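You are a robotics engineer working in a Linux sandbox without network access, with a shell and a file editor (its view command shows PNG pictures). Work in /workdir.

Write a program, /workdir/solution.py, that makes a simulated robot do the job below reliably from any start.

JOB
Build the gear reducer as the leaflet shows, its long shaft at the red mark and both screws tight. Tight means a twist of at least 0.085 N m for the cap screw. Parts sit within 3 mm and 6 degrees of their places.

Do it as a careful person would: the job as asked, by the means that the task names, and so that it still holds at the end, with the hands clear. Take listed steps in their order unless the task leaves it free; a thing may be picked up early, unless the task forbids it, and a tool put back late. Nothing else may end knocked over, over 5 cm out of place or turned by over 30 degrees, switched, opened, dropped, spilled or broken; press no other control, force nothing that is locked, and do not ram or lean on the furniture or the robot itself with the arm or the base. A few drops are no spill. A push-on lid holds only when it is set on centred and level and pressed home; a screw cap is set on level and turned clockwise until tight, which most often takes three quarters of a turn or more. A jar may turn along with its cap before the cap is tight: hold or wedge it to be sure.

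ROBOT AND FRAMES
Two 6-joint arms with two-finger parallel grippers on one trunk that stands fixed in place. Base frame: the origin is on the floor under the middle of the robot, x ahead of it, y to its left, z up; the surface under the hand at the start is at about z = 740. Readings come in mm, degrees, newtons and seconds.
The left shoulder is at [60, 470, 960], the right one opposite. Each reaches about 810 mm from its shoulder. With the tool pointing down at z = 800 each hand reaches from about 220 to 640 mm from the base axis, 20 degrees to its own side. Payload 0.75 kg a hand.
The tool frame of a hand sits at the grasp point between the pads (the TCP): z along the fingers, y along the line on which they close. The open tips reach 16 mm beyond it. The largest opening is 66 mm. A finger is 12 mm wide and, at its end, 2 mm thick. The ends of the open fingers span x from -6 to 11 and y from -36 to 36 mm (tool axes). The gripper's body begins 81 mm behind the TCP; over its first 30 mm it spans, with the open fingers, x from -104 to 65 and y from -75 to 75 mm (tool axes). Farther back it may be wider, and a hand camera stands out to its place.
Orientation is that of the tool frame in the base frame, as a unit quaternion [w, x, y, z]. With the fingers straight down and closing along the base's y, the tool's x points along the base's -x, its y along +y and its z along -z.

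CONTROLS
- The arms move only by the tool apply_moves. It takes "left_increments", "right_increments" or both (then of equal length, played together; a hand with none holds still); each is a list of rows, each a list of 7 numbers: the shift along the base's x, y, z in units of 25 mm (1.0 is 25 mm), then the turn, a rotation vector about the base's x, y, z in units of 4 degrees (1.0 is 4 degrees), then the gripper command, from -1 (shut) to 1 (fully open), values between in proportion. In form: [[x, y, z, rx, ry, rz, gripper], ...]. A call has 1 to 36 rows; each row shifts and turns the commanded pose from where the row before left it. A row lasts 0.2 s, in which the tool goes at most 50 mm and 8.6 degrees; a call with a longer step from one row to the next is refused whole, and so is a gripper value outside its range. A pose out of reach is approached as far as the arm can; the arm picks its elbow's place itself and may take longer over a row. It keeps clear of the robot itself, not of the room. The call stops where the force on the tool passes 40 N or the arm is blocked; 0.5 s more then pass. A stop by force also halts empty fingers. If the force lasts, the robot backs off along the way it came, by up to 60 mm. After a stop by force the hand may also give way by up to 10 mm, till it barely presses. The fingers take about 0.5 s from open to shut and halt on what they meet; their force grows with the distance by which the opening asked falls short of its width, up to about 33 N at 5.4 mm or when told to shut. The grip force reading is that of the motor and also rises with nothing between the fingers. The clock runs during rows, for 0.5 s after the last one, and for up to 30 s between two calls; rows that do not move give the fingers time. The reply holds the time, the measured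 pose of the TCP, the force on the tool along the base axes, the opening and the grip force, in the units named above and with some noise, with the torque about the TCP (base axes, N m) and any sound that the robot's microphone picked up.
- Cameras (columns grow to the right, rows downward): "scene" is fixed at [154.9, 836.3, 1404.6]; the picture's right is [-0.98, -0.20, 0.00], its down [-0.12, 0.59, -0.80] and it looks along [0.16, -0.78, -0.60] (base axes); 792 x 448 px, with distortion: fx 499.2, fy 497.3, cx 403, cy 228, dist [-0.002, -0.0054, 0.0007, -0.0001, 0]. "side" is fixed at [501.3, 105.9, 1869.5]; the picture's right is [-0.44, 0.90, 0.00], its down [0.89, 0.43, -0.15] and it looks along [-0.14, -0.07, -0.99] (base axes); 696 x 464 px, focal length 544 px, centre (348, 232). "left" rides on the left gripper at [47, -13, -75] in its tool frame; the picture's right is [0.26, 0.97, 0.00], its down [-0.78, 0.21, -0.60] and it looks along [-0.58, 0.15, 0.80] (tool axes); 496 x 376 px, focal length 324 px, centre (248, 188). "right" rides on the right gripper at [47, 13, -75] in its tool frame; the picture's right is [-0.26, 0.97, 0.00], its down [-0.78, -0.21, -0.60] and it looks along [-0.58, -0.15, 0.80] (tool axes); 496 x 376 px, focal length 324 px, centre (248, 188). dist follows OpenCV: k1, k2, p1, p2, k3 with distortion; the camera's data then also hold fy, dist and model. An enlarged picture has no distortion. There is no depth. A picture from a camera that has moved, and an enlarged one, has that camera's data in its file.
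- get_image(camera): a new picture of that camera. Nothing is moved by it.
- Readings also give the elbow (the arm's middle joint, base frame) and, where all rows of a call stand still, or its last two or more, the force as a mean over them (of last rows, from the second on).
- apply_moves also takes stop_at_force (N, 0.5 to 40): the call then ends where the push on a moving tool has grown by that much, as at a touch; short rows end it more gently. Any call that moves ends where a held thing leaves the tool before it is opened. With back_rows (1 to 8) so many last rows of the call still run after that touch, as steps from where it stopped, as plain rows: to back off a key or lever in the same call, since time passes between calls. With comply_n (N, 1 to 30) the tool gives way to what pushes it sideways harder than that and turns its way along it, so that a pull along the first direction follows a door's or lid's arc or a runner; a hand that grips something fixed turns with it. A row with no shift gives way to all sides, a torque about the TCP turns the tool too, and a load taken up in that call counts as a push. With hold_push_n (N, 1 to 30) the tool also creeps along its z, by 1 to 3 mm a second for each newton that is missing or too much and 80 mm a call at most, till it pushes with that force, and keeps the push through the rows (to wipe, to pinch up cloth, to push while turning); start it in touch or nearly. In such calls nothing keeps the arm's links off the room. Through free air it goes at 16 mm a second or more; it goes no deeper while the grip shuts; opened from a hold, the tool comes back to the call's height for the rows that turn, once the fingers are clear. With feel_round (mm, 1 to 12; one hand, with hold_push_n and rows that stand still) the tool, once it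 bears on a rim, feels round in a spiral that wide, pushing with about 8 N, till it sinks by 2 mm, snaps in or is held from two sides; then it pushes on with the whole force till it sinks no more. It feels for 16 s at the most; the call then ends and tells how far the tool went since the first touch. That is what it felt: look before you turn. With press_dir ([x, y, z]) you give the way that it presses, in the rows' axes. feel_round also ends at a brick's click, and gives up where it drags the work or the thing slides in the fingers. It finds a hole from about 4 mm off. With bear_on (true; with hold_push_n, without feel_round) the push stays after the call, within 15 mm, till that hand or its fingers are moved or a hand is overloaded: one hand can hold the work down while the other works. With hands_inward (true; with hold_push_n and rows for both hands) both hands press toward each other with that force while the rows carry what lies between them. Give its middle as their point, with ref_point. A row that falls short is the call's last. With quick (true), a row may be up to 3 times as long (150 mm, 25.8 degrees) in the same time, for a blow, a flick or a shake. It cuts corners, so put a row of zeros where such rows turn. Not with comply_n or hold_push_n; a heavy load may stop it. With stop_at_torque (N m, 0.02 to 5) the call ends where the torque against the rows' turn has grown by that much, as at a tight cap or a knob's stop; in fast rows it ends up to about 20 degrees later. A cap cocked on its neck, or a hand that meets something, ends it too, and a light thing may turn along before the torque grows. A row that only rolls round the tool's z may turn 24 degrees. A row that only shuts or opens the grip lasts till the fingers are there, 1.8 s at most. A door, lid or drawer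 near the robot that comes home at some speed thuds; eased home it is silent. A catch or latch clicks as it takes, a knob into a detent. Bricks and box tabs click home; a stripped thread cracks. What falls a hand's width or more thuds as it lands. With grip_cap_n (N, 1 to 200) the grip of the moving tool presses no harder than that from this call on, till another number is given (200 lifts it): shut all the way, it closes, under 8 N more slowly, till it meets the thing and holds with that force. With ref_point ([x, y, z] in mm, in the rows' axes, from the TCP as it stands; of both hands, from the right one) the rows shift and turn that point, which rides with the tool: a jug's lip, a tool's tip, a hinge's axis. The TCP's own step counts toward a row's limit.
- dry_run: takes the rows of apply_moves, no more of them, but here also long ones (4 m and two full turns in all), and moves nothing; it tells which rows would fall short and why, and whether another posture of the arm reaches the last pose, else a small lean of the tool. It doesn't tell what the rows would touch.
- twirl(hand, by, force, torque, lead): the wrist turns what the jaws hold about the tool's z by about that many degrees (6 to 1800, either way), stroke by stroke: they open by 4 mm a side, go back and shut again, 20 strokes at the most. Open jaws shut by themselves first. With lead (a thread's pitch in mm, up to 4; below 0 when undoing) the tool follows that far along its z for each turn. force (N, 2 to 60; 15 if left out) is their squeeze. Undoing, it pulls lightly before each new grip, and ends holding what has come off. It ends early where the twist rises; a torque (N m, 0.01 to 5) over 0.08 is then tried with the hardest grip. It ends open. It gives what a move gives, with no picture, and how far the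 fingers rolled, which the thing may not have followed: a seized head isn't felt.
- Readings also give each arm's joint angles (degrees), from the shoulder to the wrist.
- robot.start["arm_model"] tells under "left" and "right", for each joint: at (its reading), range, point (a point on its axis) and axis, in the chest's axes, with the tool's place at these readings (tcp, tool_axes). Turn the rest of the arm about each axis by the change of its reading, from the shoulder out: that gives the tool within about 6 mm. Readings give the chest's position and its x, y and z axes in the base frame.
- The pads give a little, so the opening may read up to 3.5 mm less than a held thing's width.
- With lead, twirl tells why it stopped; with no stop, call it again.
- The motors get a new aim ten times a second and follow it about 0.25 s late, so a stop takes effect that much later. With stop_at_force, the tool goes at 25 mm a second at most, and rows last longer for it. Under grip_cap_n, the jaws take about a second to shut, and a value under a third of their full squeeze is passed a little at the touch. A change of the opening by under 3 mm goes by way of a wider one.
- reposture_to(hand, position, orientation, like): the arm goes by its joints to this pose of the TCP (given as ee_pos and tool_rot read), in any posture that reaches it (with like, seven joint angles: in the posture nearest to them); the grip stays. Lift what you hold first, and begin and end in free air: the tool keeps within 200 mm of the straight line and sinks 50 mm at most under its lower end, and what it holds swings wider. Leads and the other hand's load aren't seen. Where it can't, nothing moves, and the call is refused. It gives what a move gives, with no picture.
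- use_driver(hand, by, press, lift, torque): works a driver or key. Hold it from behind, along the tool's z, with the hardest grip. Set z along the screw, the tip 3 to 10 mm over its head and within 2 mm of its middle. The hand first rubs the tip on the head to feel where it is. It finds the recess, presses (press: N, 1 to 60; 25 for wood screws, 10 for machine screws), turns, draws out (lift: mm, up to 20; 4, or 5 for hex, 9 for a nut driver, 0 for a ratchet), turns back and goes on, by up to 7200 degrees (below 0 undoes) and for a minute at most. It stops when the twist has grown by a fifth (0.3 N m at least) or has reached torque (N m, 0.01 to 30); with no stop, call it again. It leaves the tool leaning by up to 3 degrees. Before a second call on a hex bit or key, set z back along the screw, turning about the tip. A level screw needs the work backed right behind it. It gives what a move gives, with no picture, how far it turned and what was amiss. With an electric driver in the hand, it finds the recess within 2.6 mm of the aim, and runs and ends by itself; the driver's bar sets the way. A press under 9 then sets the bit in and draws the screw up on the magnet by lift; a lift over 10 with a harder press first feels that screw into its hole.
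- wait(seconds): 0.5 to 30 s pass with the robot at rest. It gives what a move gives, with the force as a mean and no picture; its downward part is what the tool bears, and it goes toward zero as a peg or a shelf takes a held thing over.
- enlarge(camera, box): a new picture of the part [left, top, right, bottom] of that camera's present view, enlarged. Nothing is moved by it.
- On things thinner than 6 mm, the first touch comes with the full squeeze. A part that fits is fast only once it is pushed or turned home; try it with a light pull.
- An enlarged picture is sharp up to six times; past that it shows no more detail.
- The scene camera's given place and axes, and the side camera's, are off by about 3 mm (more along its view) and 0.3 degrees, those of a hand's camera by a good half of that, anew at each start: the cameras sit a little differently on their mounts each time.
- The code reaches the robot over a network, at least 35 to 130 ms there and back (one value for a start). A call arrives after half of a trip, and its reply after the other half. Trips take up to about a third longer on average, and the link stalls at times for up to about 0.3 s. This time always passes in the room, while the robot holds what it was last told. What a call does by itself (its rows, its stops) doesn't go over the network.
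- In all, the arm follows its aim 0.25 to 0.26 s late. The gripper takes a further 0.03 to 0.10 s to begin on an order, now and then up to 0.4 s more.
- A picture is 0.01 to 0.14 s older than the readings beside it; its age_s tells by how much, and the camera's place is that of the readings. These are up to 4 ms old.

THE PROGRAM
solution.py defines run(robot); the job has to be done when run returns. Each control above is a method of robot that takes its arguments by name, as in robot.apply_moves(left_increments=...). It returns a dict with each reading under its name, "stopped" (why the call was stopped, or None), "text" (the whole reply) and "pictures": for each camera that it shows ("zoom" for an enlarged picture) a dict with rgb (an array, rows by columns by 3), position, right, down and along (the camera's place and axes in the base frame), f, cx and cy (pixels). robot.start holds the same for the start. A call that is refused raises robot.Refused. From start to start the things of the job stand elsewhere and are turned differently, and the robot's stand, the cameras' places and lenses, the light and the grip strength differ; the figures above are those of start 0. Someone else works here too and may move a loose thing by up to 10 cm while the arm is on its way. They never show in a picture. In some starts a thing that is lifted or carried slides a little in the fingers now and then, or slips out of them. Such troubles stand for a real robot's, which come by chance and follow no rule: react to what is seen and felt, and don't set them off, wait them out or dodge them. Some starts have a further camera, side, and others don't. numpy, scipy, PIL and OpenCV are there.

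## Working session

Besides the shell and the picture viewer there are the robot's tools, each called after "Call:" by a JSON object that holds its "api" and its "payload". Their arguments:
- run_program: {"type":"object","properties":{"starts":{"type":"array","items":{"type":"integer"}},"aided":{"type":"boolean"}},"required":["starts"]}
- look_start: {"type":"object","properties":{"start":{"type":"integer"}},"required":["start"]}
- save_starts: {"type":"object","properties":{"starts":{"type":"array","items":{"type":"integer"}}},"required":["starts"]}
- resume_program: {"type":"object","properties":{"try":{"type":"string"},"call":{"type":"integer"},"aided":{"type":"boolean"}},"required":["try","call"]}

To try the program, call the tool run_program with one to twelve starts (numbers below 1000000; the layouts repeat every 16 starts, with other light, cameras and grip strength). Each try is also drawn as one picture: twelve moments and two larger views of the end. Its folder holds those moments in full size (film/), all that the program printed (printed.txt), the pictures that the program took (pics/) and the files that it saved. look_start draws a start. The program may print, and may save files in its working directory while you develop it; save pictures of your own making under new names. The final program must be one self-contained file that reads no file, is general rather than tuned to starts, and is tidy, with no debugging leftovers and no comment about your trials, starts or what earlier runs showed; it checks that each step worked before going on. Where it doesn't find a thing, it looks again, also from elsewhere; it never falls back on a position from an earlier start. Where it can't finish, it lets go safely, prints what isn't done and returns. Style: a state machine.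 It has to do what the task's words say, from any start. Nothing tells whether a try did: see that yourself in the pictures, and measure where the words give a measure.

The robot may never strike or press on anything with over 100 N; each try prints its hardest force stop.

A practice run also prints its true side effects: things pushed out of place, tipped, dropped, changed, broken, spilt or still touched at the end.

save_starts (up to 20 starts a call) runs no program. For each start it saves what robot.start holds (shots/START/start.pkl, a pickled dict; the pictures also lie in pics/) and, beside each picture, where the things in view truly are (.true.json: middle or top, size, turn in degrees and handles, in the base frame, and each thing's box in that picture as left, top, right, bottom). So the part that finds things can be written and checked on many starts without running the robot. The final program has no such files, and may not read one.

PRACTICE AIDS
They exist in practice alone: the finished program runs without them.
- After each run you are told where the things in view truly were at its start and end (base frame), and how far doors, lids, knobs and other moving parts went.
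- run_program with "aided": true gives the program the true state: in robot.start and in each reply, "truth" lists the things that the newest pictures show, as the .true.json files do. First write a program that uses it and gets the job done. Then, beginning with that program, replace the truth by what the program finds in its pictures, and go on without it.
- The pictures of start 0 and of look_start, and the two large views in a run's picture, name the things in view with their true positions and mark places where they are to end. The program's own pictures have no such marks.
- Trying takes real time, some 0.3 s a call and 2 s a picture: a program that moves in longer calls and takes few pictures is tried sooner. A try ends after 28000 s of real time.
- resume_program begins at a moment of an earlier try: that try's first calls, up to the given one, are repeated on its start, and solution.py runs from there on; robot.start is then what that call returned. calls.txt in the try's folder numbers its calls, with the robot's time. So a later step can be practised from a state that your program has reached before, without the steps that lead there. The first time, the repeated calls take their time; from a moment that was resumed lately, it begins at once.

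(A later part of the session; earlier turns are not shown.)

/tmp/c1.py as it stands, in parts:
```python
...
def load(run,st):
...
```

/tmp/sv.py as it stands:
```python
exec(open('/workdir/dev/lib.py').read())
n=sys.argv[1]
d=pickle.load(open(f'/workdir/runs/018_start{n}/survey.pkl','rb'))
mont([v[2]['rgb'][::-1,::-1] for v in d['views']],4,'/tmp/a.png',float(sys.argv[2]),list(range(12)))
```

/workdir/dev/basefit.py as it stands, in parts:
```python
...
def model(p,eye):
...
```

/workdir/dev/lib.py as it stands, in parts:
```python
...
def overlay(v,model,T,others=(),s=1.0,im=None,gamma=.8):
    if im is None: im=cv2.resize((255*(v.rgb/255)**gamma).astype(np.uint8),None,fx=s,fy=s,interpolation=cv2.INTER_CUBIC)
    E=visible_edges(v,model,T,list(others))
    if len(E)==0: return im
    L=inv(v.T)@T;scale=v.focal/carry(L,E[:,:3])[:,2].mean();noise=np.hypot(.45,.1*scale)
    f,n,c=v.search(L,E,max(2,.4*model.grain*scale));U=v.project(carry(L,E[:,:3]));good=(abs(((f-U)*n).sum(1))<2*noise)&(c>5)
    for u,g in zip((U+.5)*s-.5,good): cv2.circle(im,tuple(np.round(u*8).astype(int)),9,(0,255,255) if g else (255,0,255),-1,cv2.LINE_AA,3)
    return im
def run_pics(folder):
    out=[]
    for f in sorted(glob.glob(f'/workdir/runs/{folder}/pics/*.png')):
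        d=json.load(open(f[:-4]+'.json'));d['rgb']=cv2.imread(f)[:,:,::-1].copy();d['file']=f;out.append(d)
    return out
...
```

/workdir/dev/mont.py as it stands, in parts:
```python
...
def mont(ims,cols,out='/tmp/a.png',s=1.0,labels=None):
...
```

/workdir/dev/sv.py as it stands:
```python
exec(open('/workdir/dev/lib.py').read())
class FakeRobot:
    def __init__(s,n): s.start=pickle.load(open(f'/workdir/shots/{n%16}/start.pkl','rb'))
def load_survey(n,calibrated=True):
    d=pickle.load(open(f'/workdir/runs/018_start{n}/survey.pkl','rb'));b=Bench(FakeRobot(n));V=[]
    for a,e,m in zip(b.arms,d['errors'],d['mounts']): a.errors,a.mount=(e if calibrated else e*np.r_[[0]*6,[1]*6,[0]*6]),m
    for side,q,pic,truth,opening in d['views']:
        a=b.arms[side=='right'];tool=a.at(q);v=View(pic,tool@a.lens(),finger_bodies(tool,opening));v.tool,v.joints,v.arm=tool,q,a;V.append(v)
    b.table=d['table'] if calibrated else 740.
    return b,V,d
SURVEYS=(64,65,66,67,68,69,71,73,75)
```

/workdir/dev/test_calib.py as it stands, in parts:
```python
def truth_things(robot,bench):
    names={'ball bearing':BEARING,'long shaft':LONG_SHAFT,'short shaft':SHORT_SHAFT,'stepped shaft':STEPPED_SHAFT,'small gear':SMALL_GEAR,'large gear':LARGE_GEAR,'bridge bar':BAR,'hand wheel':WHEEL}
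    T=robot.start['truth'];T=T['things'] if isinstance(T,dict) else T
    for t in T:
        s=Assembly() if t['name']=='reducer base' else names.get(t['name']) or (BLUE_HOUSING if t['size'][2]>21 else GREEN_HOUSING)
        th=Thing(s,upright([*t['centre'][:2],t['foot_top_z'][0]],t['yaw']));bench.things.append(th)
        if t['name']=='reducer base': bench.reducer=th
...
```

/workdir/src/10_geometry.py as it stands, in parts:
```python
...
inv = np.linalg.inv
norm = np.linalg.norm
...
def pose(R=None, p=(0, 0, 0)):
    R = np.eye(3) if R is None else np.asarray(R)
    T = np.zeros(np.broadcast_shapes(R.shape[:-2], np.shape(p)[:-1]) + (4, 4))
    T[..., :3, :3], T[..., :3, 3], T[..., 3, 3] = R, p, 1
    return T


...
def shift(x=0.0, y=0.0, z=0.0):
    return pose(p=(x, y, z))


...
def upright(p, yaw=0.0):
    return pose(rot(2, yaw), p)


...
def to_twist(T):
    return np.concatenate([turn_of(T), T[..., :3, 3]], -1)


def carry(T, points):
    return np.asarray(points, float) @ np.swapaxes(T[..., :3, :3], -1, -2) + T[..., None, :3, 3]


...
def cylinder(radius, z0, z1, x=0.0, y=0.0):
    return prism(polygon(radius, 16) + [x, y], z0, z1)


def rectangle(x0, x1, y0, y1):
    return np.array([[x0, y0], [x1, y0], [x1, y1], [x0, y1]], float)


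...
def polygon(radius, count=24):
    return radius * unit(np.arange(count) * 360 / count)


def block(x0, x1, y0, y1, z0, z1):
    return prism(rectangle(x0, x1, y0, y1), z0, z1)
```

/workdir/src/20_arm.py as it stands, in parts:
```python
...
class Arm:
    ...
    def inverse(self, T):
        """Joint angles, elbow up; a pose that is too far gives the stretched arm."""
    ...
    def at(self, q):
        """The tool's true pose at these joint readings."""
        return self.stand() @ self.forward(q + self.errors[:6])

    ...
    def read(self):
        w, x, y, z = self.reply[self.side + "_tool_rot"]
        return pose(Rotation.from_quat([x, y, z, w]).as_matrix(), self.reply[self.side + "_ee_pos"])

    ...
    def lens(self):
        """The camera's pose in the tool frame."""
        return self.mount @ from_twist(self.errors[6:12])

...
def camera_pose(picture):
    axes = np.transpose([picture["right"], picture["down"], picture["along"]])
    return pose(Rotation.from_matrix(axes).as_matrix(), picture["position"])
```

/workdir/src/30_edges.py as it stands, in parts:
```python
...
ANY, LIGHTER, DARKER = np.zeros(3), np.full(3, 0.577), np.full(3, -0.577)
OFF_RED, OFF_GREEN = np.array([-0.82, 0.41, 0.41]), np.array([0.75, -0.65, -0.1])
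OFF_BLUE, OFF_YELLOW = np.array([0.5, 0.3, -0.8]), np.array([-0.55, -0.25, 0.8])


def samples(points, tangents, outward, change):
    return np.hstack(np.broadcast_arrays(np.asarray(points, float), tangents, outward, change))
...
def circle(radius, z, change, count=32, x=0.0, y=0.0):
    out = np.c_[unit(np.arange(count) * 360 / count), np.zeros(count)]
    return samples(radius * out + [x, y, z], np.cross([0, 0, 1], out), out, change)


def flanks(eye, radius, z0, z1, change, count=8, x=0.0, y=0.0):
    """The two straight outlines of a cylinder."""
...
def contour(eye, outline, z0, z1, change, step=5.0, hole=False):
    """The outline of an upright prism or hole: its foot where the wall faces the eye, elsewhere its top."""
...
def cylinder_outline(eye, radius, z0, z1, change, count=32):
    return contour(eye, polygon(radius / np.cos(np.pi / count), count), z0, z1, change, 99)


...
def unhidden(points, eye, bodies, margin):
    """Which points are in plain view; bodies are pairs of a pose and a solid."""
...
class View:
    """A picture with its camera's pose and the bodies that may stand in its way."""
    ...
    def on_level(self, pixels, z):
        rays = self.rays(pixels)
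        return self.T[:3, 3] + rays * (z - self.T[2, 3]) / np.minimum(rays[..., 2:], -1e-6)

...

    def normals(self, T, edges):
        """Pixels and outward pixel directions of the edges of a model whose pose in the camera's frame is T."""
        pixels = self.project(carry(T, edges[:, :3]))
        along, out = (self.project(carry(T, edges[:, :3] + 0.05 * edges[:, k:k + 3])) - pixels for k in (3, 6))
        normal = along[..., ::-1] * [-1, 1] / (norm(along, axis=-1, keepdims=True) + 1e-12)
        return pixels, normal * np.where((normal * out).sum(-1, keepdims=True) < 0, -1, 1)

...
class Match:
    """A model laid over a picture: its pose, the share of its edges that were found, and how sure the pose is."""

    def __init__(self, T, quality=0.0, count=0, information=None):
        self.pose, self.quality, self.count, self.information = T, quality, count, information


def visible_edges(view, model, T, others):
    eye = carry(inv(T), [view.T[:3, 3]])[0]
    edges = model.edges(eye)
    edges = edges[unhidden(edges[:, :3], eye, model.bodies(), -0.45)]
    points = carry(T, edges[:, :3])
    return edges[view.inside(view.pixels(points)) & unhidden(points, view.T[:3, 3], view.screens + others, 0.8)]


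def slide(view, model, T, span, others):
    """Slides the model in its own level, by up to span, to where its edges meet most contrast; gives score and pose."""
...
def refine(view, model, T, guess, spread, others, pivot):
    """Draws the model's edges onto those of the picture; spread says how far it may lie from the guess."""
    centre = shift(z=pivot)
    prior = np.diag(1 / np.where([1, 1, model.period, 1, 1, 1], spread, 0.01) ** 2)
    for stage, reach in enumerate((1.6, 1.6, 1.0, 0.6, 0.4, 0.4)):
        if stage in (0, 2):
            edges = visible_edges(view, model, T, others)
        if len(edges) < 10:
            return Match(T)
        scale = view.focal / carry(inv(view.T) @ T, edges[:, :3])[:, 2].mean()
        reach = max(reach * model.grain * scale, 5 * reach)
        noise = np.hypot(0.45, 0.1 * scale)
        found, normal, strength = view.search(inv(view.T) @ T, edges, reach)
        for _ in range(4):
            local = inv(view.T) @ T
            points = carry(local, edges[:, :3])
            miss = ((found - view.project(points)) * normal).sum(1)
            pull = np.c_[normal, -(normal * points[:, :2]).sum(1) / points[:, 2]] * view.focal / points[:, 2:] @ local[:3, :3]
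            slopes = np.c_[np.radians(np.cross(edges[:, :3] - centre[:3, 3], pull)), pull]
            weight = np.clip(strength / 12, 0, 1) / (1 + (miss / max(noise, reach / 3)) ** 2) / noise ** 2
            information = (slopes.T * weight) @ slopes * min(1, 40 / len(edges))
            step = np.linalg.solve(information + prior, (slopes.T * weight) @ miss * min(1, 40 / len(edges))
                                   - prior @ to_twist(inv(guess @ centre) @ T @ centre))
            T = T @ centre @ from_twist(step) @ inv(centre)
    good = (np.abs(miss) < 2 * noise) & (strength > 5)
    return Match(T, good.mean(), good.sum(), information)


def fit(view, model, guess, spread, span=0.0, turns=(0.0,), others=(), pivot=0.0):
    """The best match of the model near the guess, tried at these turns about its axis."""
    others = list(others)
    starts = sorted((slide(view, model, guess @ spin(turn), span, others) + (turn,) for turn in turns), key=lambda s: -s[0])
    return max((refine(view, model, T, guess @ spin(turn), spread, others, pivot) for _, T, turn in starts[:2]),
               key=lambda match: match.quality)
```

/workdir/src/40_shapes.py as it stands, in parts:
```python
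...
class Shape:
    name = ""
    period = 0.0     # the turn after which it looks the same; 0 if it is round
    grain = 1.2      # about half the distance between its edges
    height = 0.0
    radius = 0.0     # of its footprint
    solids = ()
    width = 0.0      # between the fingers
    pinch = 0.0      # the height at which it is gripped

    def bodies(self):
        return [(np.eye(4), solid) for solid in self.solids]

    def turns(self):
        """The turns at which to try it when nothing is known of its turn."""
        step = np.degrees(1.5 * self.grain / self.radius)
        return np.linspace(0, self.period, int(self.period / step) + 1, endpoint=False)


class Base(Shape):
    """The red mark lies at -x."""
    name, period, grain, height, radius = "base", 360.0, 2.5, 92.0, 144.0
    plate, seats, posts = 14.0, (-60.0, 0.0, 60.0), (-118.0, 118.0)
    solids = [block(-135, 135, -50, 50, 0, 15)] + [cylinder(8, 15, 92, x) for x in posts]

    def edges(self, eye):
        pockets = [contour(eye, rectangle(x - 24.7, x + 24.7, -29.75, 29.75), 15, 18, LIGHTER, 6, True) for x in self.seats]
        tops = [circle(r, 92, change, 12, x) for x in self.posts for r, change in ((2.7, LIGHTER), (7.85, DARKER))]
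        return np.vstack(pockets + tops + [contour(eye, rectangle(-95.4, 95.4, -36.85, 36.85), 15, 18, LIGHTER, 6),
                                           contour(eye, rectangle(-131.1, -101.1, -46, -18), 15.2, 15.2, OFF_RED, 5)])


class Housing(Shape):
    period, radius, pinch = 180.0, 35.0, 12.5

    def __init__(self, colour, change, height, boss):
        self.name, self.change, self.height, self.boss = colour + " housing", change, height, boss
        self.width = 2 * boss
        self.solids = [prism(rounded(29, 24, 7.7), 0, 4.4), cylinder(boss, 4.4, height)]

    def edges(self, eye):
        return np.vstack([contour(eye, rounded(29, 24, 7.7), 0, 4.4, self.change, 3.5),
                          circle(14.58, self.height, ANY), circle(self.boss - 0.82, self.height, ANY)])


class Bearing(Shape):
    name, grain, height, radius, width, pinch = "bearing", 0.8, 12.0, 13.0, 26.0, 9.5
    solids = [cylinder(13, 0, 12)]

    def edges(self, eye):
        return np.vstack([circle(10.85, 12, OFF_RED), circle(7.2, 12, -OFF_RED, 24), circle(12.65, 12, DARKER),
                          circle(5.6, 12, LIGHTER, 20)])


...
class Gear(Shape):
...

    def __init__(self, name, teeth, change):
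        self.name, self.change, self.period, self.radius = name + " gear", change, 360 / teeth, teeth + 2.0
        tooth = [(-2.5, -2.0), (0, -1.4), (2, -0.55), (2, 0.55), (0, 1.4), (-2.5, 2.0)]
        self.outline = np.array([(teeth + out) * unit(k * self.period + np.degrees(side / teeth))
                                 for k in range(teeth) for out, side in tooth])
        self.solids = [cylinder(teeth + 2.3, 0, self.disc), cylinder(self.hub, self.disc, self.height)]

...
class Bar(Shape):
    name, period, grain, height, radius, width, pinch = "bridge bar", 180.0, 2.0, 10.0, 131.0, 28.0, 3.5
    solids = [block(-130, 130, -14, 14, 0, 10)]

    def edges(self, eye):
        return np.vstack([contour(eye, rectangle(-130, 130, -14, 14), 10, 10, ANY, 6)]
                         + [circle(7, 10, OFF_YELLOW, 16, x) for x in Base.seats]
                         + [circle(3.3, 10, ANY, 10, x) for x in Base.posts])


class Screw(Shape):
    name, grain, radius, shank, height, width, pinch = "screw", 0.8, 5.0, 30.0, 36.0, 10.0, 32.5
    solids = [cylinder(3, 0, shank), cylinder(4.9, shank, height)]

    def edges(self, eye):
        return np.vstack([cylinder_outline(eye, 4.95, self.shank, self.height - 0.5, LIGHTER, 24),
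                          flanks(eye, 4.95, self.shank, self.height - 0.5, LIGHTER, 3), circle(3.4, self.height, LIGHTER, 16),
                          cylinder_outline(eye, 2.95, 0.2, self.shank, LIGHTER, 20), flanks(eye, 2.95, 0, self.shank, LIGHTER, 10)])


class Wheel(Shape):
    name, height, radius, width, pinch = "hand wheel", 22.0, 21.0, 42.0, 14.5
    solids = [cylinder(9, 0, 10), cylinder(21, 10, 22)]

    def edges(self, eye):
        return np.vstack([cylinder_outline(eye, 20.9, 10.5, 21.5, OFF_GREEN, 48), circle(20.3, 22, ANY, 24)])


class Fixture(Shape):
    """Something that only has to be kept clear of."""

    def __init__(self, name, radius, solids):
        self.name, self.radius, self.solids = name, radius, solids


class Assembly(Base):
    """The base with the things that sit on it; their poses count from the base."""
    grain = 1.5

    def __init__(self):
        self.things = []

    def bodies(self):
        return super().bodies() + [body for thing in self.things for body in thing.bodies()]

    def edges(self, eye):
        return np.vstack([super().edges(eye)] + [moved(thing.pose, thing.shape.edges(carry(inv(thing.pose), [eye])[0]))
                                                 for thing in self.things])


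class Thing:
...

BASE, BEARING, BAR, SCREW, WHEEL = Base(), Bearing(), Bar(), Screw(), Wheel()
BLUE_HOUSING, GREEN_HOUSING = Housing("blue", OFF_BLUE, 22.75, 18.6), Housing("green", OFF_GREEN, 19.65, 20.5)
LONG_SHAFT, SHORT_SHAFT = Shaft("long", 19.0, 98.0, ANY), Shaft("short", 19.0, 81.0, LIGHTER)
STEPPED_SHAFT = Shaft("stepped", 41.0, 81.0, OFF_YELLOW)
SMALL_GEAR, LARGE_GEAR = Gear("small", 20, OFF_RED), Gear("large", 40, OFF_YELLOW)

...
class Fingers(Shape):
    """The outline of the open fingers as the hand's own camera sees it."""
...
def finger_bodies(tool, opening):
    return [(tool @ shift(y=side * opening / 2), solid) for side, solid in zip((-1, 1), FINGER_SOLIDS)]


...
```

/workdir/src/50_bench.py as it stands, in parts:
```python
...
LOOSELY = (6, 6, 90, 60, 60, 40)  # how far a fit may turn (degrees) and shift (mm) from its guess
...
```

View /tmp/a.png

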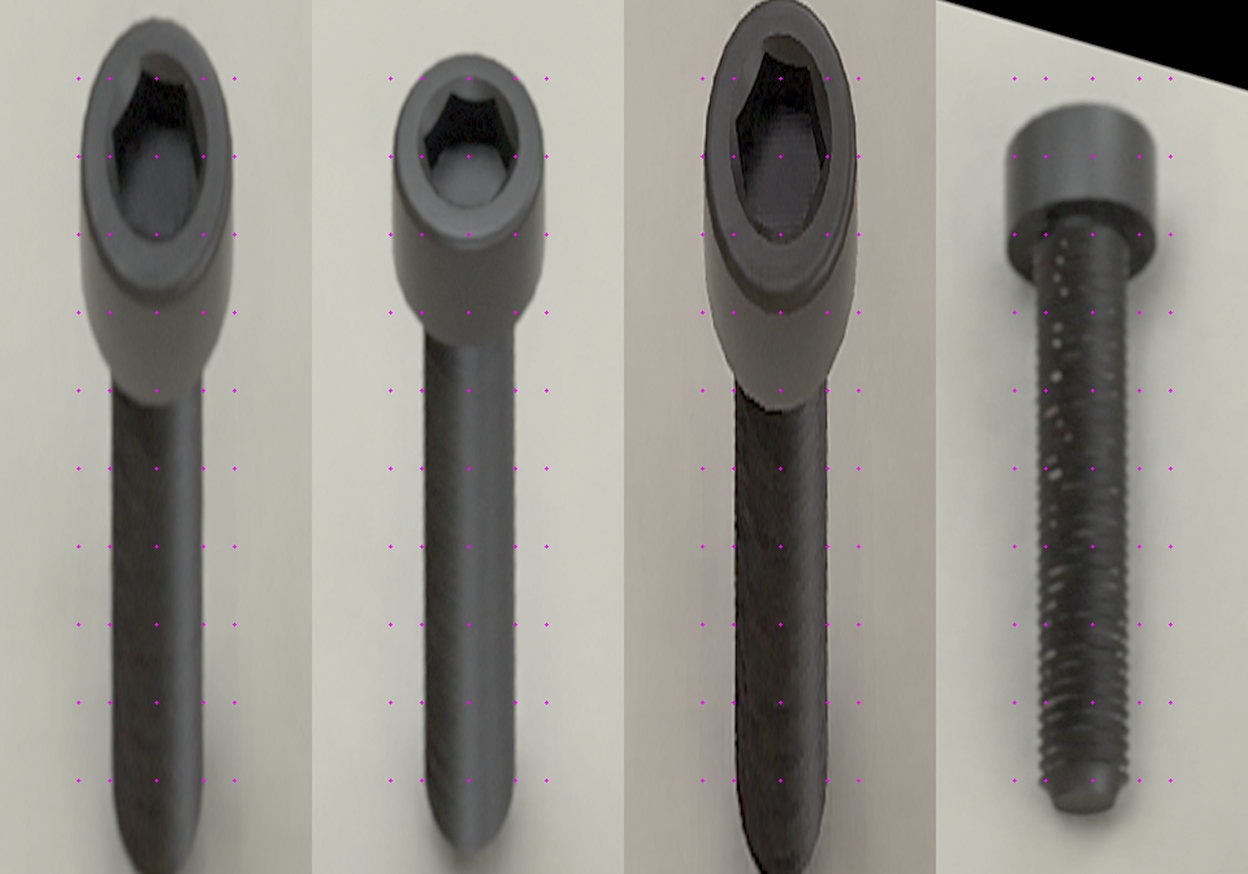

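```bash
cd /workdir; cp -r src /workdir/dev/src_ctx4
python3 - <<'E'
s=open('src/40_shapes.py').read()
s=s.replace('''    pinch = 0.0      # the height at which it is gripped

''','''    pinch = 0.0      # the height at which it is gripped
    paint = None     # the colour by which it is first noticed,
    patch = (0, 0)   # the least and the most area of that colour,
    spot = (0, 0, 0)  # the middle of that area,
    span = 8.0       # and how far off that middle may seem to be

''')
s=s.replace('''    plate, seats, posts = 14.0, (-60.0, 0.0, 60.0), (-118.0, 118.0)
    solids = [block(-135, 135, -50, 50, 0, 15)] + [cylinder(8, 15, 92, x) for x in posts]
''','''    paint, patch, spot, span = "red", (300, 1300), (-116, -32, 15), 12.0
    plate, seats, posts = 14.0, (-60.0, 0.0, 60.0), (-118.0, 118.0)
    solids = [block(-135, 135, -50, 50, 0, 14.5)] + [cylinder(8, 15, 92, x) for x in posts]
''')
s=s.replace('''    period, radius, pinch = 180.0, 35.0, 12.5

    def __init__(self, colour, change, height, boss):
        self.name, self.change, self.height, self.boss = colour + " housing", change, height, boss
''','''    period, radius, pinch, patch, spot = 180.0, 35.0, 12.5, (1200, 4800), (0, 0, 8)

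    def __init__(self, paint, change, height, boss):
        self.name, self.paint, self.change, self.height, self.boss = paint + " housing", paint, change, height, boss
''')
s=s.replace('''26.0, 9.5
    solids = [cylinder(13, 0, 12)]
''','''26.0, 9.5
    paint, patch, spot, span = "red", (60, 480), (0, 0, 12), 6.0
    solids = [cylinder(13, 0, 12)]
''')
s=s.replace('''    def __init__(self, name, teeth, change):
        self.name, self.change, self.period, self.radius = name + " gear", change, 360 / teeth, teeth + 2.0
''','''    def __init__(self, name, teeth, paint, patch):
        self.name, self.period, self.radius = name + " gear", 360 / teeth, teeth + 2.0
        self.paint, self.patch, self.spot, self.span = paint, patch, (0, 0, 10), teeth / 3
''')
s=s.replace('''28.0, 3.5
    solids = [block(-130, 130, -14, 14, 0, 10)]
''','''28.0, 3.5
    paint, patch, spot, span = "yellow", (30, 260), (0, 0, 22), 7.0
    solids = [block(-130, 130, -14, 14, 0, 10)]
''')
a=s.index('class Screw(Shape)');b=s.index('class Assembly(Base)')
s=s[:a]+'''class Screw(Shape):
    name, grain, radius, shank, height, width, pinch = "screw", 0.8, 5.0, 36.0, 42.0, 9.7, 39.0
    solids = [cylinder(2.9, 0.5, shank), cylinder(4.8, shank, height)]

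    def edges(self, eye):
        return np.vstack([cylinder_outline(eye, 4.83, self.shank + 0.2, self.height - 0.5, LIGHTER, 24),
                          flanks(eye, 4.83, self.shank, self.height - 0.5, LIGHTER, 3), circle(3.3, self.height, LIGHTER, 16),
                          cylinder_outline(eye, 2.9, 2.0, self.shank, LIGHTER, 12), flanks(eye, 2.9, 2, self.shank, LIGHTER, 10)])


class Wheel(Shape):
    name, height, radius, width, pinch = "hand wheel", 22.0, 21.0, 42.0, 14.5
    paint, patch, spot = "green", (800, 2800), (0, 0, 17)
    solids = [cylinder(9, 0, 10), cylinder(21, 10, 22)]

    def edges(self, eye):
        return np.vstack([cylinder_outline(eye, 20.9, 10.5, 21.5, OFF_GREEN, 48), circle(20.3, 22, ANY, 24)])


class Rack(Shape):
    """The wooden stand of the shafts."""
    name, period, grain, height, radius = "rack", 360.0, 3.0, 22.0, 128.0
    paint, patch, spot, span = "yellow", (9000, 32000), (0, -30, 14), 36.0
    solids = ([block(-90, 90, -25, 25, 0, 22), block(-90, 90, -92, -25, 0, 6)]
              + [cylinder(radius, 6, top, x, -66) for x in Base.seats for radius, top in ((8, 10), (4.5, 22))])

    def edges(self, eye):
        return np.vstack([contour(eye, rectangle(-90, 90, -25, 25), 22, 22, ANY, 8),
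                          contour(eye, rectangle(-90, 90, -92, -25), 6, 6, ANY, 8)])


class ToolBlock(Shape):
    """The metal stand of the screws, with the screwdriver in it."""
    name, period, grain, height, radius = "tool block", 360.0, 2.5, 130.0, 110.0
    paint, patch, spot, span = "orange", (500, 5500), (43, 0, 95), 18.0
    solids = [block(-65, 65, -29, 29, 0, 30), cylinder(5, 30, 58, 43), cylinder(18, 58, 132, 43)]

    def edges(self, eye):
        outline = rectangle(-65, 65, -29, 29)
        return np.vstack([contour(eye, outline, 30, 30, ANY, 6), contour(eye, outline, 0, 30, ANY, 12)]
                         + [contour(eye, polygon(4.9, 12) + [x, 0], 40, 46, LIGHTER) for x in (-43, -9)])


class Sticks(Shape):
    """What the bridge bar lies on at first."""
    name, height, radius = "sticks", 12.0, 100.0
    solids = [block(x - 6, x + 6, -32, 32, 0, 12) for x in (-88, 88)]


'''+s[b:]
s=s.replace('''BASE, BEARING, BAR, SCREW, WHEEL = Base(), Bearing(), Bar(), Screw(), Wheel()
''','''BASE, BEARING, BAR, SCREW, WHEEL = Base(), Bearing(), Bar(), Screw(), Wheel()
RACK, TOOL_BLOCK, STICKS = Rack(), ToolBlock(), Sticks()
''')
s=s.replace('Gear("small", 20, OFF_RED), Gear("large", 40, OFF_YELLOW)','Gear("small", 20, "red", (700, 2800)), Gear("large", 40, "yellow", (3000, 8500))')
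open('src/40_shapes.py','w').write(s)
s=open('src/30_edges.py').read()
s=s.replace('''    def normals(self, T, edges):''','''    def patches(self, level):
        """The coloured areas of the picture: paint, middle pixel and area, taking them to lie at that level."""
        _, saturation, value = cv2.split(cv2.cvtColor(self.smooth, cv2.COLOR_RGB2HSV))
        grey = np.median(self.smooth[(saturation < 0.3) & (value >= np.percentile(value, 45))].reshape(-1, 3), 0)
        hue, saturation, value = cv2.split(cv2.cvtColor(self.smooth / (grey + 1), cv2.COLOR_RGB2HSV))
        for paint, (low, high, least) in PAINTS.items():
            mask = ((hue - low) % 360 < high - low) & (saturation > least) & (value > 0.3)
            _, _, sizes, middles = cv2.connectedComponentsWithStats(mask.astype(np.uint8))
            for size, middle in zip(sizes[1:, -1], middles[1:]):
                corner, *sides = self.on_level(middle + [[0, 0], [1, 0], [0, 1]], level)
                yield paint, middle, size * norm(np.cross(*(sides - corner)))

    def normals(self, T, edges):''')
s=s.replace('''OFF_BLUE, OFF_YELLOW = np.array([0.5, 0.3, -0.8]), np.array([-0.55, -0.25, 0.8])
''','''OFF_BLUE, OFF_YELLOW = np.array([0.5, 0.3, -0.8]), np.array([-0.55, -0.25, 0.8])
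PAINTS = {"red": (-20, 11, 0.25), "orange": (11, 28, 0.55), "yellow": (28, 62, 0.22), "green": (120, 180, 0.18),
          "blue": (212, 262, 0.15)}  # hue from, hue to, least saturation
''')
s=s.replace('''    def __init__(self, T, quality=0.0, count=0, information=None):
        self.pose, self.quality, self.count, self.information = T, quality, count, information
''','''    def __init__(self, T, quality=0.0, count=0, share=0.0, information=None):
        self.pose, self.quality, self.count, self.share, self.information = T, quality, count, share, information
''')
s=s.replace('''    """A model laid over a picture: its pose, the share of its edges that were found, and how sure the pose is."""''','''    """A model laid over a picture. Quality is the part of its edges in view that were found, share the part of all."""''')
s=s.replace('''    return Match(T, good.mean(), good.sum(), information)''','''    return Match(T, good.mean(), good.sum(), good.sum() / len(own_edges(model, carry(inv(T), [view.T[:3, 3]])[0])), information)''')
s=s.replace('''def visible_edges(view, model, T, others):
    eye = carry(inv(T), [view.T[:3, 3]])[0]
    edges = model.edges(eye)
    edges = edges[unhidden(edges[:, :3], eye, model.bodies(), -0.45)]
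''','''def own_edges(model, eye):
    edges = model.edges(eye)
    return edges[unhidden(edges[:, :3], eye, model.bodies(), -0.45)]


def visible_edges(view, model, T, others):
    edges = own_edges(model, carry(inv(T), [view.T[:3, 3]])[0])
''')
open('src/30_edges.py','w').write(s)
E
cat > /tmp/d.py <<'E'
exec(open('/workdir/dev/sv.py').read())
ALL=[BEARING,BAR,WHEEL,BLUE_HOUSING,GREEN_HOUSING,SMALL_GEAR,LARGE_GEAR,RACK,TOOL_BLOCK,BASE]
def hypo(v,s,px,table):
    p=v.on_level(px,table+s.spot[2]);z=12*(s is BAR)
    starts=sorted((slide(v,s,upright(p,t)@shift(*(-np.array(s.spot)+[0,0,z])),s.span,[]) for t in s.turns()),key=lambda x:-x[0])
    return max((refine(v,s,T,T,(1,1,90,20,20,3),[],0) for _,T in starts[:3]),key=lambda m:m.count)
out=[]
for n in map(int,sys.argv[1:]):
    b,V,d=load_survey(n);t0=time.time()
    for k,v in enumerate(V):
        for paint,px,area in v.patches(b.table+15):
            p=v.on_level(px,b.table+15)
            if min(norm(p[:2]-a.shoulder[:2]) for a in b.arms)>790 or p[0]<150: continue
            for s in ALL:
                if s.paint==paint and s.patch[0]<area<s.patch[1]:
                    t1=time.time();m=hypo(v,s,px,b.table);nm=s.name
                    e=min([norm(T[:2,3]-m.pose[:2,3]) for x,T in d['things'] if x==nm] or [-1])
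                    if s is RACK: e=norm(dict(d['things'])['long shaft'][:2,3]-m.pose[:2,3])
                    out.append((n,k,nm,area,m.quality,m.share,e,m.pose,time.time()-t1))
    print(n,time.time()-t0,flush=True)
pickle.dump(out,open(f'/tmp/det{sys.argv[1]}.pkl','wb'))
E
export OMP_NUM_THREADS=1 OPENBLAS_NUM_THREADS=1; python3 /tmp/d.py 64 65 66 67 & python3 /tmp/d.py 68 69 71 73 75; wait
cat > /tmp/e.py <<'E'
import pickle,numpy as np
np.set_printoptions(suppress=True,precision=2,linewidth=200)
O=pickle.load(open('/tmp/det64.pkl','rb'))+pickle.load(open('/tmp/det68.pkl','rb'))
for nm in sorted({o[2] for o in O}):
    X=[o for o in O if o[2]==nm];G=[o for o in X if 0<=o[6]<7];B=[o for o in X if not 0<=o[6]<7]
    pc=lambda L,k:np.percentile([o[k] for o in L],[0,10,50,100]) if L else ''
    print(nm,len(G),len(B),'t',round(np.mean([o[8] for o in X]),2),'area',pc(G,3),'q',pc(G,4),'share',pc(G,5),'err',pc(G,6))
    print('     bad',[(o[0],o[1],round(float(o[4]),2),round(float(o[5]),2),round(float(o[6]))) for o in sorted(B,key=lambda o:-o[5])[:(7 if nm!='tool block' else 30)]])
E
python3 /tmp/e.py
```

```text
64 72.14184737205505
68 77.67028760910034
65 51.65541100502014
69 67.32381296157837
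66 43.96236228942871
71 48.45668601989746
67 58.721335887908936
73 49.53074789047241
75 63.64398980140686
base 31 44 t 2.43 area [332.42 448.96 813.63 921.46] q [0.97 0.99 1.   1.  ] share [0.08 0.17 0.77 1.  ] err [0.01 0.33 0.7  3.34]
     bad [(75, 10, 1.0, 0.86, 21), (75, 11, 1.0, 0.5, 16), (73, 5, 0.36, 0.36, 283), (65, 11, 0.33, 0.31, 358), (68, 8, 0.3, 0.3, 362), (64, 2, 0.33, 0.3, 583), (73, 5, 0.41, 0.29, 278)]
bearing 83 146 t 0.03 area [ 61.63 111.78 207.3  290.4 ] q [0.   0.59 0.83 1.  ] share [0.   0.17 0.76 1.  ] err [0.24 0.54 1.66 6.66]
     bad [(75, 11, 0.86, 0.86, 11), (75, 11, 0.75, 0.75, 9), (75, 10, 0.69, 0.69, 15), (75, 10, 0.66, 0.66, 12), (64, 11, 0.42, 0.42, 163), (75, 8, 0.39, 0.39, 314), (73, 5, 0.38, 0.38, 568)]
blue housing 37 25 t 0.46 area [1228.56 1682.55 2405.9  3261.88] q [0.73 0.8  0.97 1.  ] share [0.29 0.51 0.85 1.01] err [0.15 1.24 2.32 6.09]
     bad [(67, 10, 0.75, 0.74, 7), (69, 10, 0.73, 0.73, 9), (67, 10, 0.73, 0.61, 9), (69, 10, 0.86, 0.53, 11), (64, 10, 0.66, 0.51, 8), (66, 10, 0.82, 0.34, 8), (75, 3, 0.59, 0.34, 214)]
bridge bar 24 174 t 0.89 area [ 64.95 113.54 203.72 250.17] q [0.65 0.69 0.82 0.89] share [0.24 0.31 0.72 0.89] err [0.43 0.65 1.71 4.42]
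     bad [(69, 10, 0.64, 0.64, 58), (65, 4, 0.61, 0.61, 61), (68, 4, 0.6, 0.6, 62), (66, 10, 0.66, 0.6, 55), (69, 4, 0.6, 0.6, 60), (75, 10, 0.77, 0.6, 21), (68, 10, 0.58, 0.58, 56)]
green housing 15 25 t 0.49 area [1819.85 1896.69 2625.97 2922.51] q [0.79 0.82 0.93 1.  ] share [0.43 0.55 0.74 1.  ] err [0.94 1.42 2.71 6.81]
     bad [(71, 9, 0.33, 0.32, 764), (68, 9, 0.3, 0.3, 802), (65, 6, 0.3, 0.3, 969), (65, 7, 0.28, 0.28, 968), (73, 6, 0.28, 0.28, 731), (64, 9, 0.27, 0.27, 727), (75, 6, 0.25, 0.25, 804)]
hand wheel 22 26 t 0.03 area [ 916.93 1097.66 1573.13 1924.97] q [0.69 0.71 0.87 1.  ] share [0.21 0.42 0.64 0.96] err [1.37 1.56 3.14 6.26]
     bad [(65, 7, 0.86, 0.86, 7), (75, 7, 0.86, 0.78, 16), (75, 6, 0.75, 0.75, 16), (65, 0, 0.69, 0.69, 965), (75, 3, 0.65, 0.65, 812), (75, 4, 0.9, 0.62, 812), (73, 3, 0.69, 0.57, 731)]
large gear 26 26 t 0.14 area [3161.98 3519.57 4988.55 5521.46] q [0.88 0.97 0.99 1.  ] share [0.36 0.46 0.82 1.  ] err [0.84 1.44 3.17 6.01]
     bad [(75, 6, 1.0, 1.0, 20), (68, 4, 0.97, 0.97, 8), (69, 4, 0.88, 0.88, 8), (65, 4, 0.86, 0.86, 8), (75, 9, 0.99, 0.79, 22), (75, 9, 1.0, 0.57, 22), (73, 5, 0.51, 0.44, 393)]
rack 22 6 t 2.48 area [ 9942.6  13183.42 19233.99 22928.83] q [0.62 0.76 0.91 0.98] share [0.23 0.52 0.75 0.9 ] err [0.17 0.74 1.77 6.71]
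     bad [(75, 10, 0.98, 0.98, 14), (66, 4, 1.0, 0.48, 7), (65, 5, 0.83, 0.39, 9), (68, 0, 0.5, 0.2, 55), (67, 4, 0.88, 0.17, 16), (65, 11, 0.5, 0.14, 27)]
small gear 48 27 t 0.1 area [ 702.34 1009.81 1401.68 1983.64] q [0.58 0.72 0.83 0.99] share [0.22 0.4  0.78 0.99] err [0.46 0.75 2.15 6.16]
     bad [(75, 9, 0.78, 0.78, 20), (75, 6, 0.9, 0.69, 19), (73, 9, 0.58, 0.58, 114), (67, 10, 0.54, 0.55, 348), (68, 3, 0.56, 0.55, 328), (75, 9, 0.82, 0.54, 20), (75, 4, 0.55, 0.54, 331)]
tool block 0 24 t 1.29 area  q  share  err 
     bad [(66, 9, 0.92, 0.92, -1), (67, 9, 0.91, 0.91, -1), (64, 9, 0.9, 0.9, -1), (65, 8, 0.89, 0.89, -1), (67, 8, 0.9, 0.89, -1), (69, 8, 0.87, 0.89, -1), (69, 9, 0.85, 0.85, -1), (66, 11, 0.79, 0.76, -1), (71, 6, 0.86, 0.76, -1), (73, 6, 0.85, 0.71, -1), (64, 11, 0.68, 0.69, -1), (73, 7, 0.85, 0.65, -1), (75, 7, 0.79, 0.65, -1), (64, 8, 0.82, 0.65, -1), (66, 8, 0.8, 0.62, -1), (75, 6, 0.9, 0.57, -1), (68, 8, 0.9, 0.57, -1), (75, 8, 0.56, 0.56, -1), (68, 11, 0.87, 0.51, -1), (69, 5, 0.85, 0.49, -1), (73, 9, 0.88, 0.26, -1), (69, 7, 1.0, 0.2, -1), (71, 9, 1.0, 0.13, -1), (75, 9, 0.41, 0.08, -1)]
```

```bash
cd /workdir; grep -h -E "^(calibrated|seat)" runs/018_start75/printed.txt | cut -c1-330;  grep -h -E "^calibrated" runs/018_start{65,67,68,69,71,73}/printed.txt | cut -c1-330; cat > /tmp/d.py <<'E'
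exec(open('/workdir/dev/sv.py').read())
b,V,d=load_survey(75)
ims=[overlay(V[k],BASE,d['base'])[::-1,::-1] for k in(5,10,11)]
P=[p for p in run_pics('018_start75') if 'zoom' in p['file']][:12]
ims+=[p['rgb'][::-1,::-1] for p in P[3:]]
mont(ims,4,s=.8)
for k in(5,11): print([(t['name'],t['centre'],t['yaw']) for t in d['views'][k][3] if 'base' in t['name']])
E
python3 /tmp/d.py
```

```text
seat [-0.    0.04 -0.12  1.6   0.82 -1.6 ]
seat [-0.04  0.    0.05 -0.11 -0.03 -1.71]
calibrated 12 [-0.38  0.21  0.13  1.1  -0.26 -2.37  0.05  0.1  -0.07  1.51  0.87 -1.61  0.04 -0.31 -0.   -0.17 -0.1   0.35] [ 0.12  0.04 -0.18 -0.17  0.75 -2.64 -0.03  0.03  0.04 -0.17 -0.01 -1.73 -0.01 -0.02  0.    0.17  0.1   0.06] [ 414.44 -135.66  739.59  -90.34] 0.24
calibrated 12 [ 0.55 -0.22  0.03 -0.2  -0.87  2.93  0.1  -0.07 -0.24  0.55  0.49 -0.99  0.09  0.17  0.    1.17 -0.46  0.71] [ 1.28 -0.5  -0.91 -2.57 -2.31  0.92 -0.1   0.1  -0.05 -0.34 -1.54 -1.68 -0.56  0.82  0.01 -1.17  0.46 -0.01] [573.32  32.14 739.31  89.96] 0.6
calibrated 12 [ 0.95  0.03 -0.   -3.52 -1.53  0.53 -0.06 -0.04 -0.    0.97 -0.64 -0.69  0.18 -0.1   0.    0.49  0.46  1.24] [-0.18  0.18  0.56 -1.01 -1.02 -1.05  0.    0.11 -0.03 -1.12 -0.09  2.83 -0.15 -0.42 -0.   -0.49 -0.46  0.13] [ 527.21   -9.82  738.62 -104.24] 0.57
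calibrated 12 [ 1.1  -0.19  0.13 -0.21  1.23  1.5   0.05 -0.07 -0.09  0.42  2.49  2.44 -0.02  0.09  0.    0.97  1.73  0.16] [ 0.4   0.07 -0.53  2.05 -2.63 -0.52 -0.2  -0.03 -0.11  1.44 -0.94 -0.1  -0.01  0.1   0.   -0.97 -1.73  0.26] [558.93  75.57 739.58 -69.59] 0.38
calibrated 12 [-0.19 -0.01 -0.06  1.25  0.17  2.24  0.11 -0.    0.01 -1.2   0.27  2.42  0.06 -0.04 -0.    0.75 -1.24  0.08] [ 1.44 -0.42  0.1  -3.81 -1.51 -2.89 -0.01 -0.01  0.04 -1.23 -2.29  1.02 -0.28  0.26  0.01 -0.75  1.24  0.1 ] [532.3   35.86 739.82 -74.94] 0.3
calibrated 12 [-0.15 -0.1  -0.34 -0.5  -0.65  3.39 -0.03  0.03  0.02 -0.02 -0.35 -0.51  0.1   0.13 -0.   -0.28  0.79  0.5 ] [-0.26  0.21 -0.03  0.17  0.2   0.97  0.12 -0.01 -0.11 -0.83  0.32 -0.   -0.03 -0.2  -0.    0.28 -0.79  0.16] [ 508.34 -133.15  739.34   89.95] 0.25
calibrated 12 [-1.1   0.46  0.3   3.65  0.54 -1.37  0.05  0.14 -0.01 -1.84 -0.52  3.23  0.4  -0.76 -0.   -0.79 -0.71  0.66] [-0.13 -0.4  -0.4   0.87  1.62  1.63  0.1  -0.04 -0.06 -0.68 -0.14  0.2  -0.02  0.57 -0.    0.79  0.71 -0.28] [ 455.35 -138.11  739.63   58.8 ] 0.33
[('reducer base', [416.0, -136.0, 786.0], -90.0)]
[('reducer base', [416.0, -136.0, 786.0], -90.0)]
```

View /tmp/a.png

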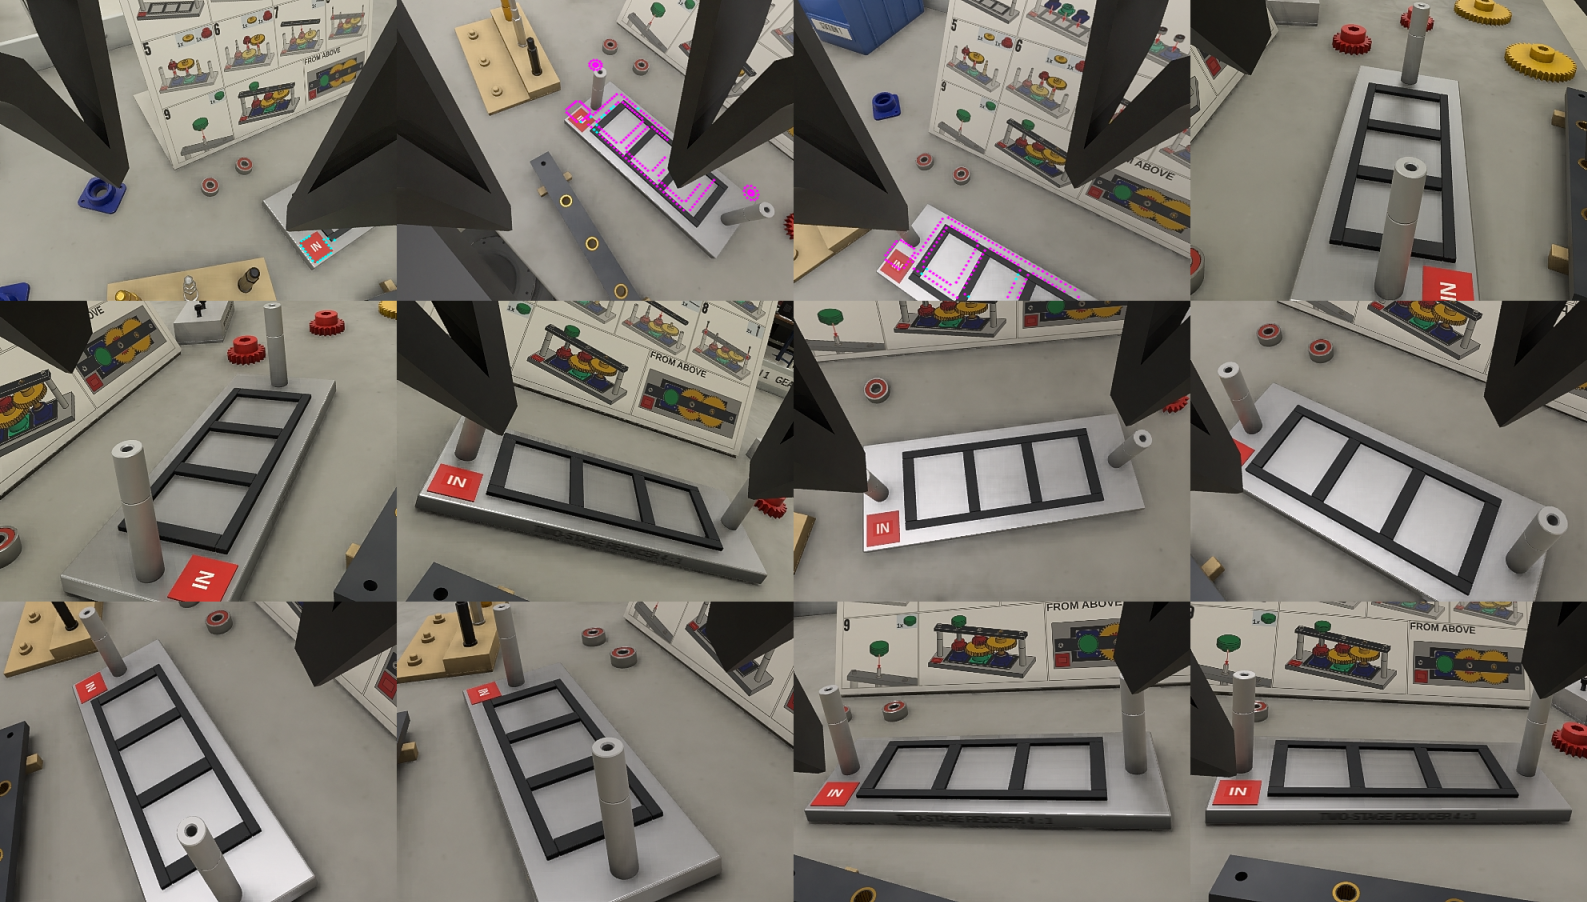

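```bash
cd /workdir; cat > /tmp/d.py <<'E'
exec(open('/workdir/dev/sv.py').read())
b,V,d=load_survey(75)
P=[p for p in run_pics('018_start75') if 'zoom' in p['file']][:12]
def rep(tag,v,q):
    m=fit(v,BASE,d['base'],LOOSELY,30,(-3,0,3))
    for _ in range(2): m=fit(v,BASE,m.pose,LOOSELY)
    print(tag,q.round(0),round(m.quality,2),m.count,to_twist(inv(d['base'])@m.pose))
for k,p in enumerate(P):
    a=b.arms[k>=6];q=a.inverse(camera_pose(p)@inv(a.mount));t=a.at(q);rep(k,View(p,t@a.lens(),finger_bodies(t,66)),q)
for k in(10,11): rep('s',V[k],V[k].joints)
for k in range(6,12):
    v=V[k];a=v.arm;m=fit(View(d['views'][k][2],a.mount),Fingers(),np.eye(4),(0.15,0.15,0.15,2,2,2),4);print(m.quality,to_twist(m.pose),d['views'][k][2].get('age_s'),v.joints)
E
python3 /tmp/d.py; sed -n 20,62p runs/018_start75/calls.txt | tr '\n' ';'; grep travel runs/018_start75/printed.txt
```

```text
0 [-62.  29.  53.   9.  85.  38.] 0.98 251 [ 0.06 -0.03  0.02  0.28 -0.17 -0.3 ]
1 [-78.  54.  29.  23.  90. -34.] 1.0 268 [-0.04 -0.07 -0.05  0.16  0.33 -0.01]
2 [-35.  49.  50. -39.  80.  68.] 0.98 219 [ 0.05 -0.01 -0.04 -0.32 -0.27  0.18]
3 [-32.  23.  85. -38.  63.  85.] 1.0 249 [-0.    0.01  0.03 -0.03 -0.09 -0.2 ]
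4 [-57.   1. 121.  -6.  21.  34.] 0.98 248 [-0.01 -0.01 -0.01  0.3   0.2   0.09]
5 [-78.  27.  89.  36.  39. -85.] 1.0 228 [-0.09 -0.01 -0.06 -0.26  0.09 -0.01]
6 [ 46.  35.  36.   8. 117.  46.] 1.0 252 [-0.1  -0.08 -0.02  0.02 -0.06 -0.12]
7 [46.  7. 96. -0. 72.  5.] 1.0 257 [ 0.05  0.03  0.04  0.18 -0.1  -0.1 ]
8 [  9.  12.  87.  23.  89. -71.] 0.98 263 [ 0.04  0.01 -0.01 -0.24 -0.14 -0.24]
9 [  -5.   -6.  125.   39.   65. -103.] 1.0 249 [ 0.01 -0.03 -0.04  0.05  0.08  0.23]
10 [ 86. -20. 139. -41.  51.  90.] 0.99 249 [-0.05  0.02  0.06 -0.11 -0.04  0.23]
11 [ 92.  20.  94. -36.  81.  97.] 0.99 249 [-0.01  0.05  0.    0.11  0.31 -0.16]
s [58. 15. 80.  0. 99.  3.] 1.0 237 [  0.02  -0.08  -0.    17.54 -10.74  10.81]
s [44. 24. 64.  0. 91.  3.] 1.0 137 [ -0.1   -0.07   0.01  11.83 -12.29  13.5 ]
1.0 [ 0.02  0.02 -0.05 -1.   -0.15  1.39] 0.034 [ -5.32  -0.16 102.97  -0.03  96.56   2.71]
1.0 [ 0.02  0.02 -0.05 -0.99 -0.15  1.38] 0.038 [-5.15 19.22 72.88  0.11 92.57  2.87]
0.984375 [ 0.03  0.03 -0.05 -0.99 -0.15  1.37] 0.045 [22.07 19.22 72.34  0.05 87.53  2.65]
0.953125 [ 0.03  0.02 -0.05 -0.98 -0.15  1.35] 0.029 [ 27.86   1.77 100.13   0.12  97.31   2.68]
0.96875 [ 0.02  0.01 -0.05 -0.99 -0.15  1.37] 0.034 [58.   15.25 80.46  0.14 98.82  2.81]
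0.96875 [ 0.02  0.02 -0.06 -0.98 -0.16  1.38] 0.041 [43.59 23.96 64.4   0.28 91.11  2.59]
20 46.8 s apply_moves;21 46.9 s enlarge;22 49.4 s apply_moves;23 49.4 s enlarge;24 53.9 s apply_moves;25 54.0 s enlarge;26 56.6 s apply_moves;27 56.7 s enlarge;28 61.4 s apply_moves;29 63.2 s apply_moves;30 63.3 s get_image;31 65.3 s apply_moves;32 65.4 s get_image;33 67.8 s apply_moves;34 67.9 s get_image;35 70.1 s apply_moves;36 70.1 s get_image;37 72.6 s apply_moves;38 72.6 s get_image;39 74.7 s apply_moves;40 74.7 s get_image;41 78.4 s apply_moves;42 80.2 s apply_moves;43 80.2 s get_image;44 82.3 s apply_moves;45 82.3 s get_image;46 85.0 s apply_moves;47 85.0 s get_image;48 87.2 s apply_moves;49 87.3 s get_image;50 89.7 s apply_moves;51 89.8 s get_image;52 91.8 s apply_moves;53 91.9 s get_image;54 106.1 s apply_moves;55 109.9 s apply_moves;56 109.9 s enlarge;57 111.5 s apply_moves;58 113.0 s apply_moves;59 114.4 s apply_moves;60 115.4 s apply_moves;61 116.4 s apply_moves;62 117.5 s apply_moves;
```

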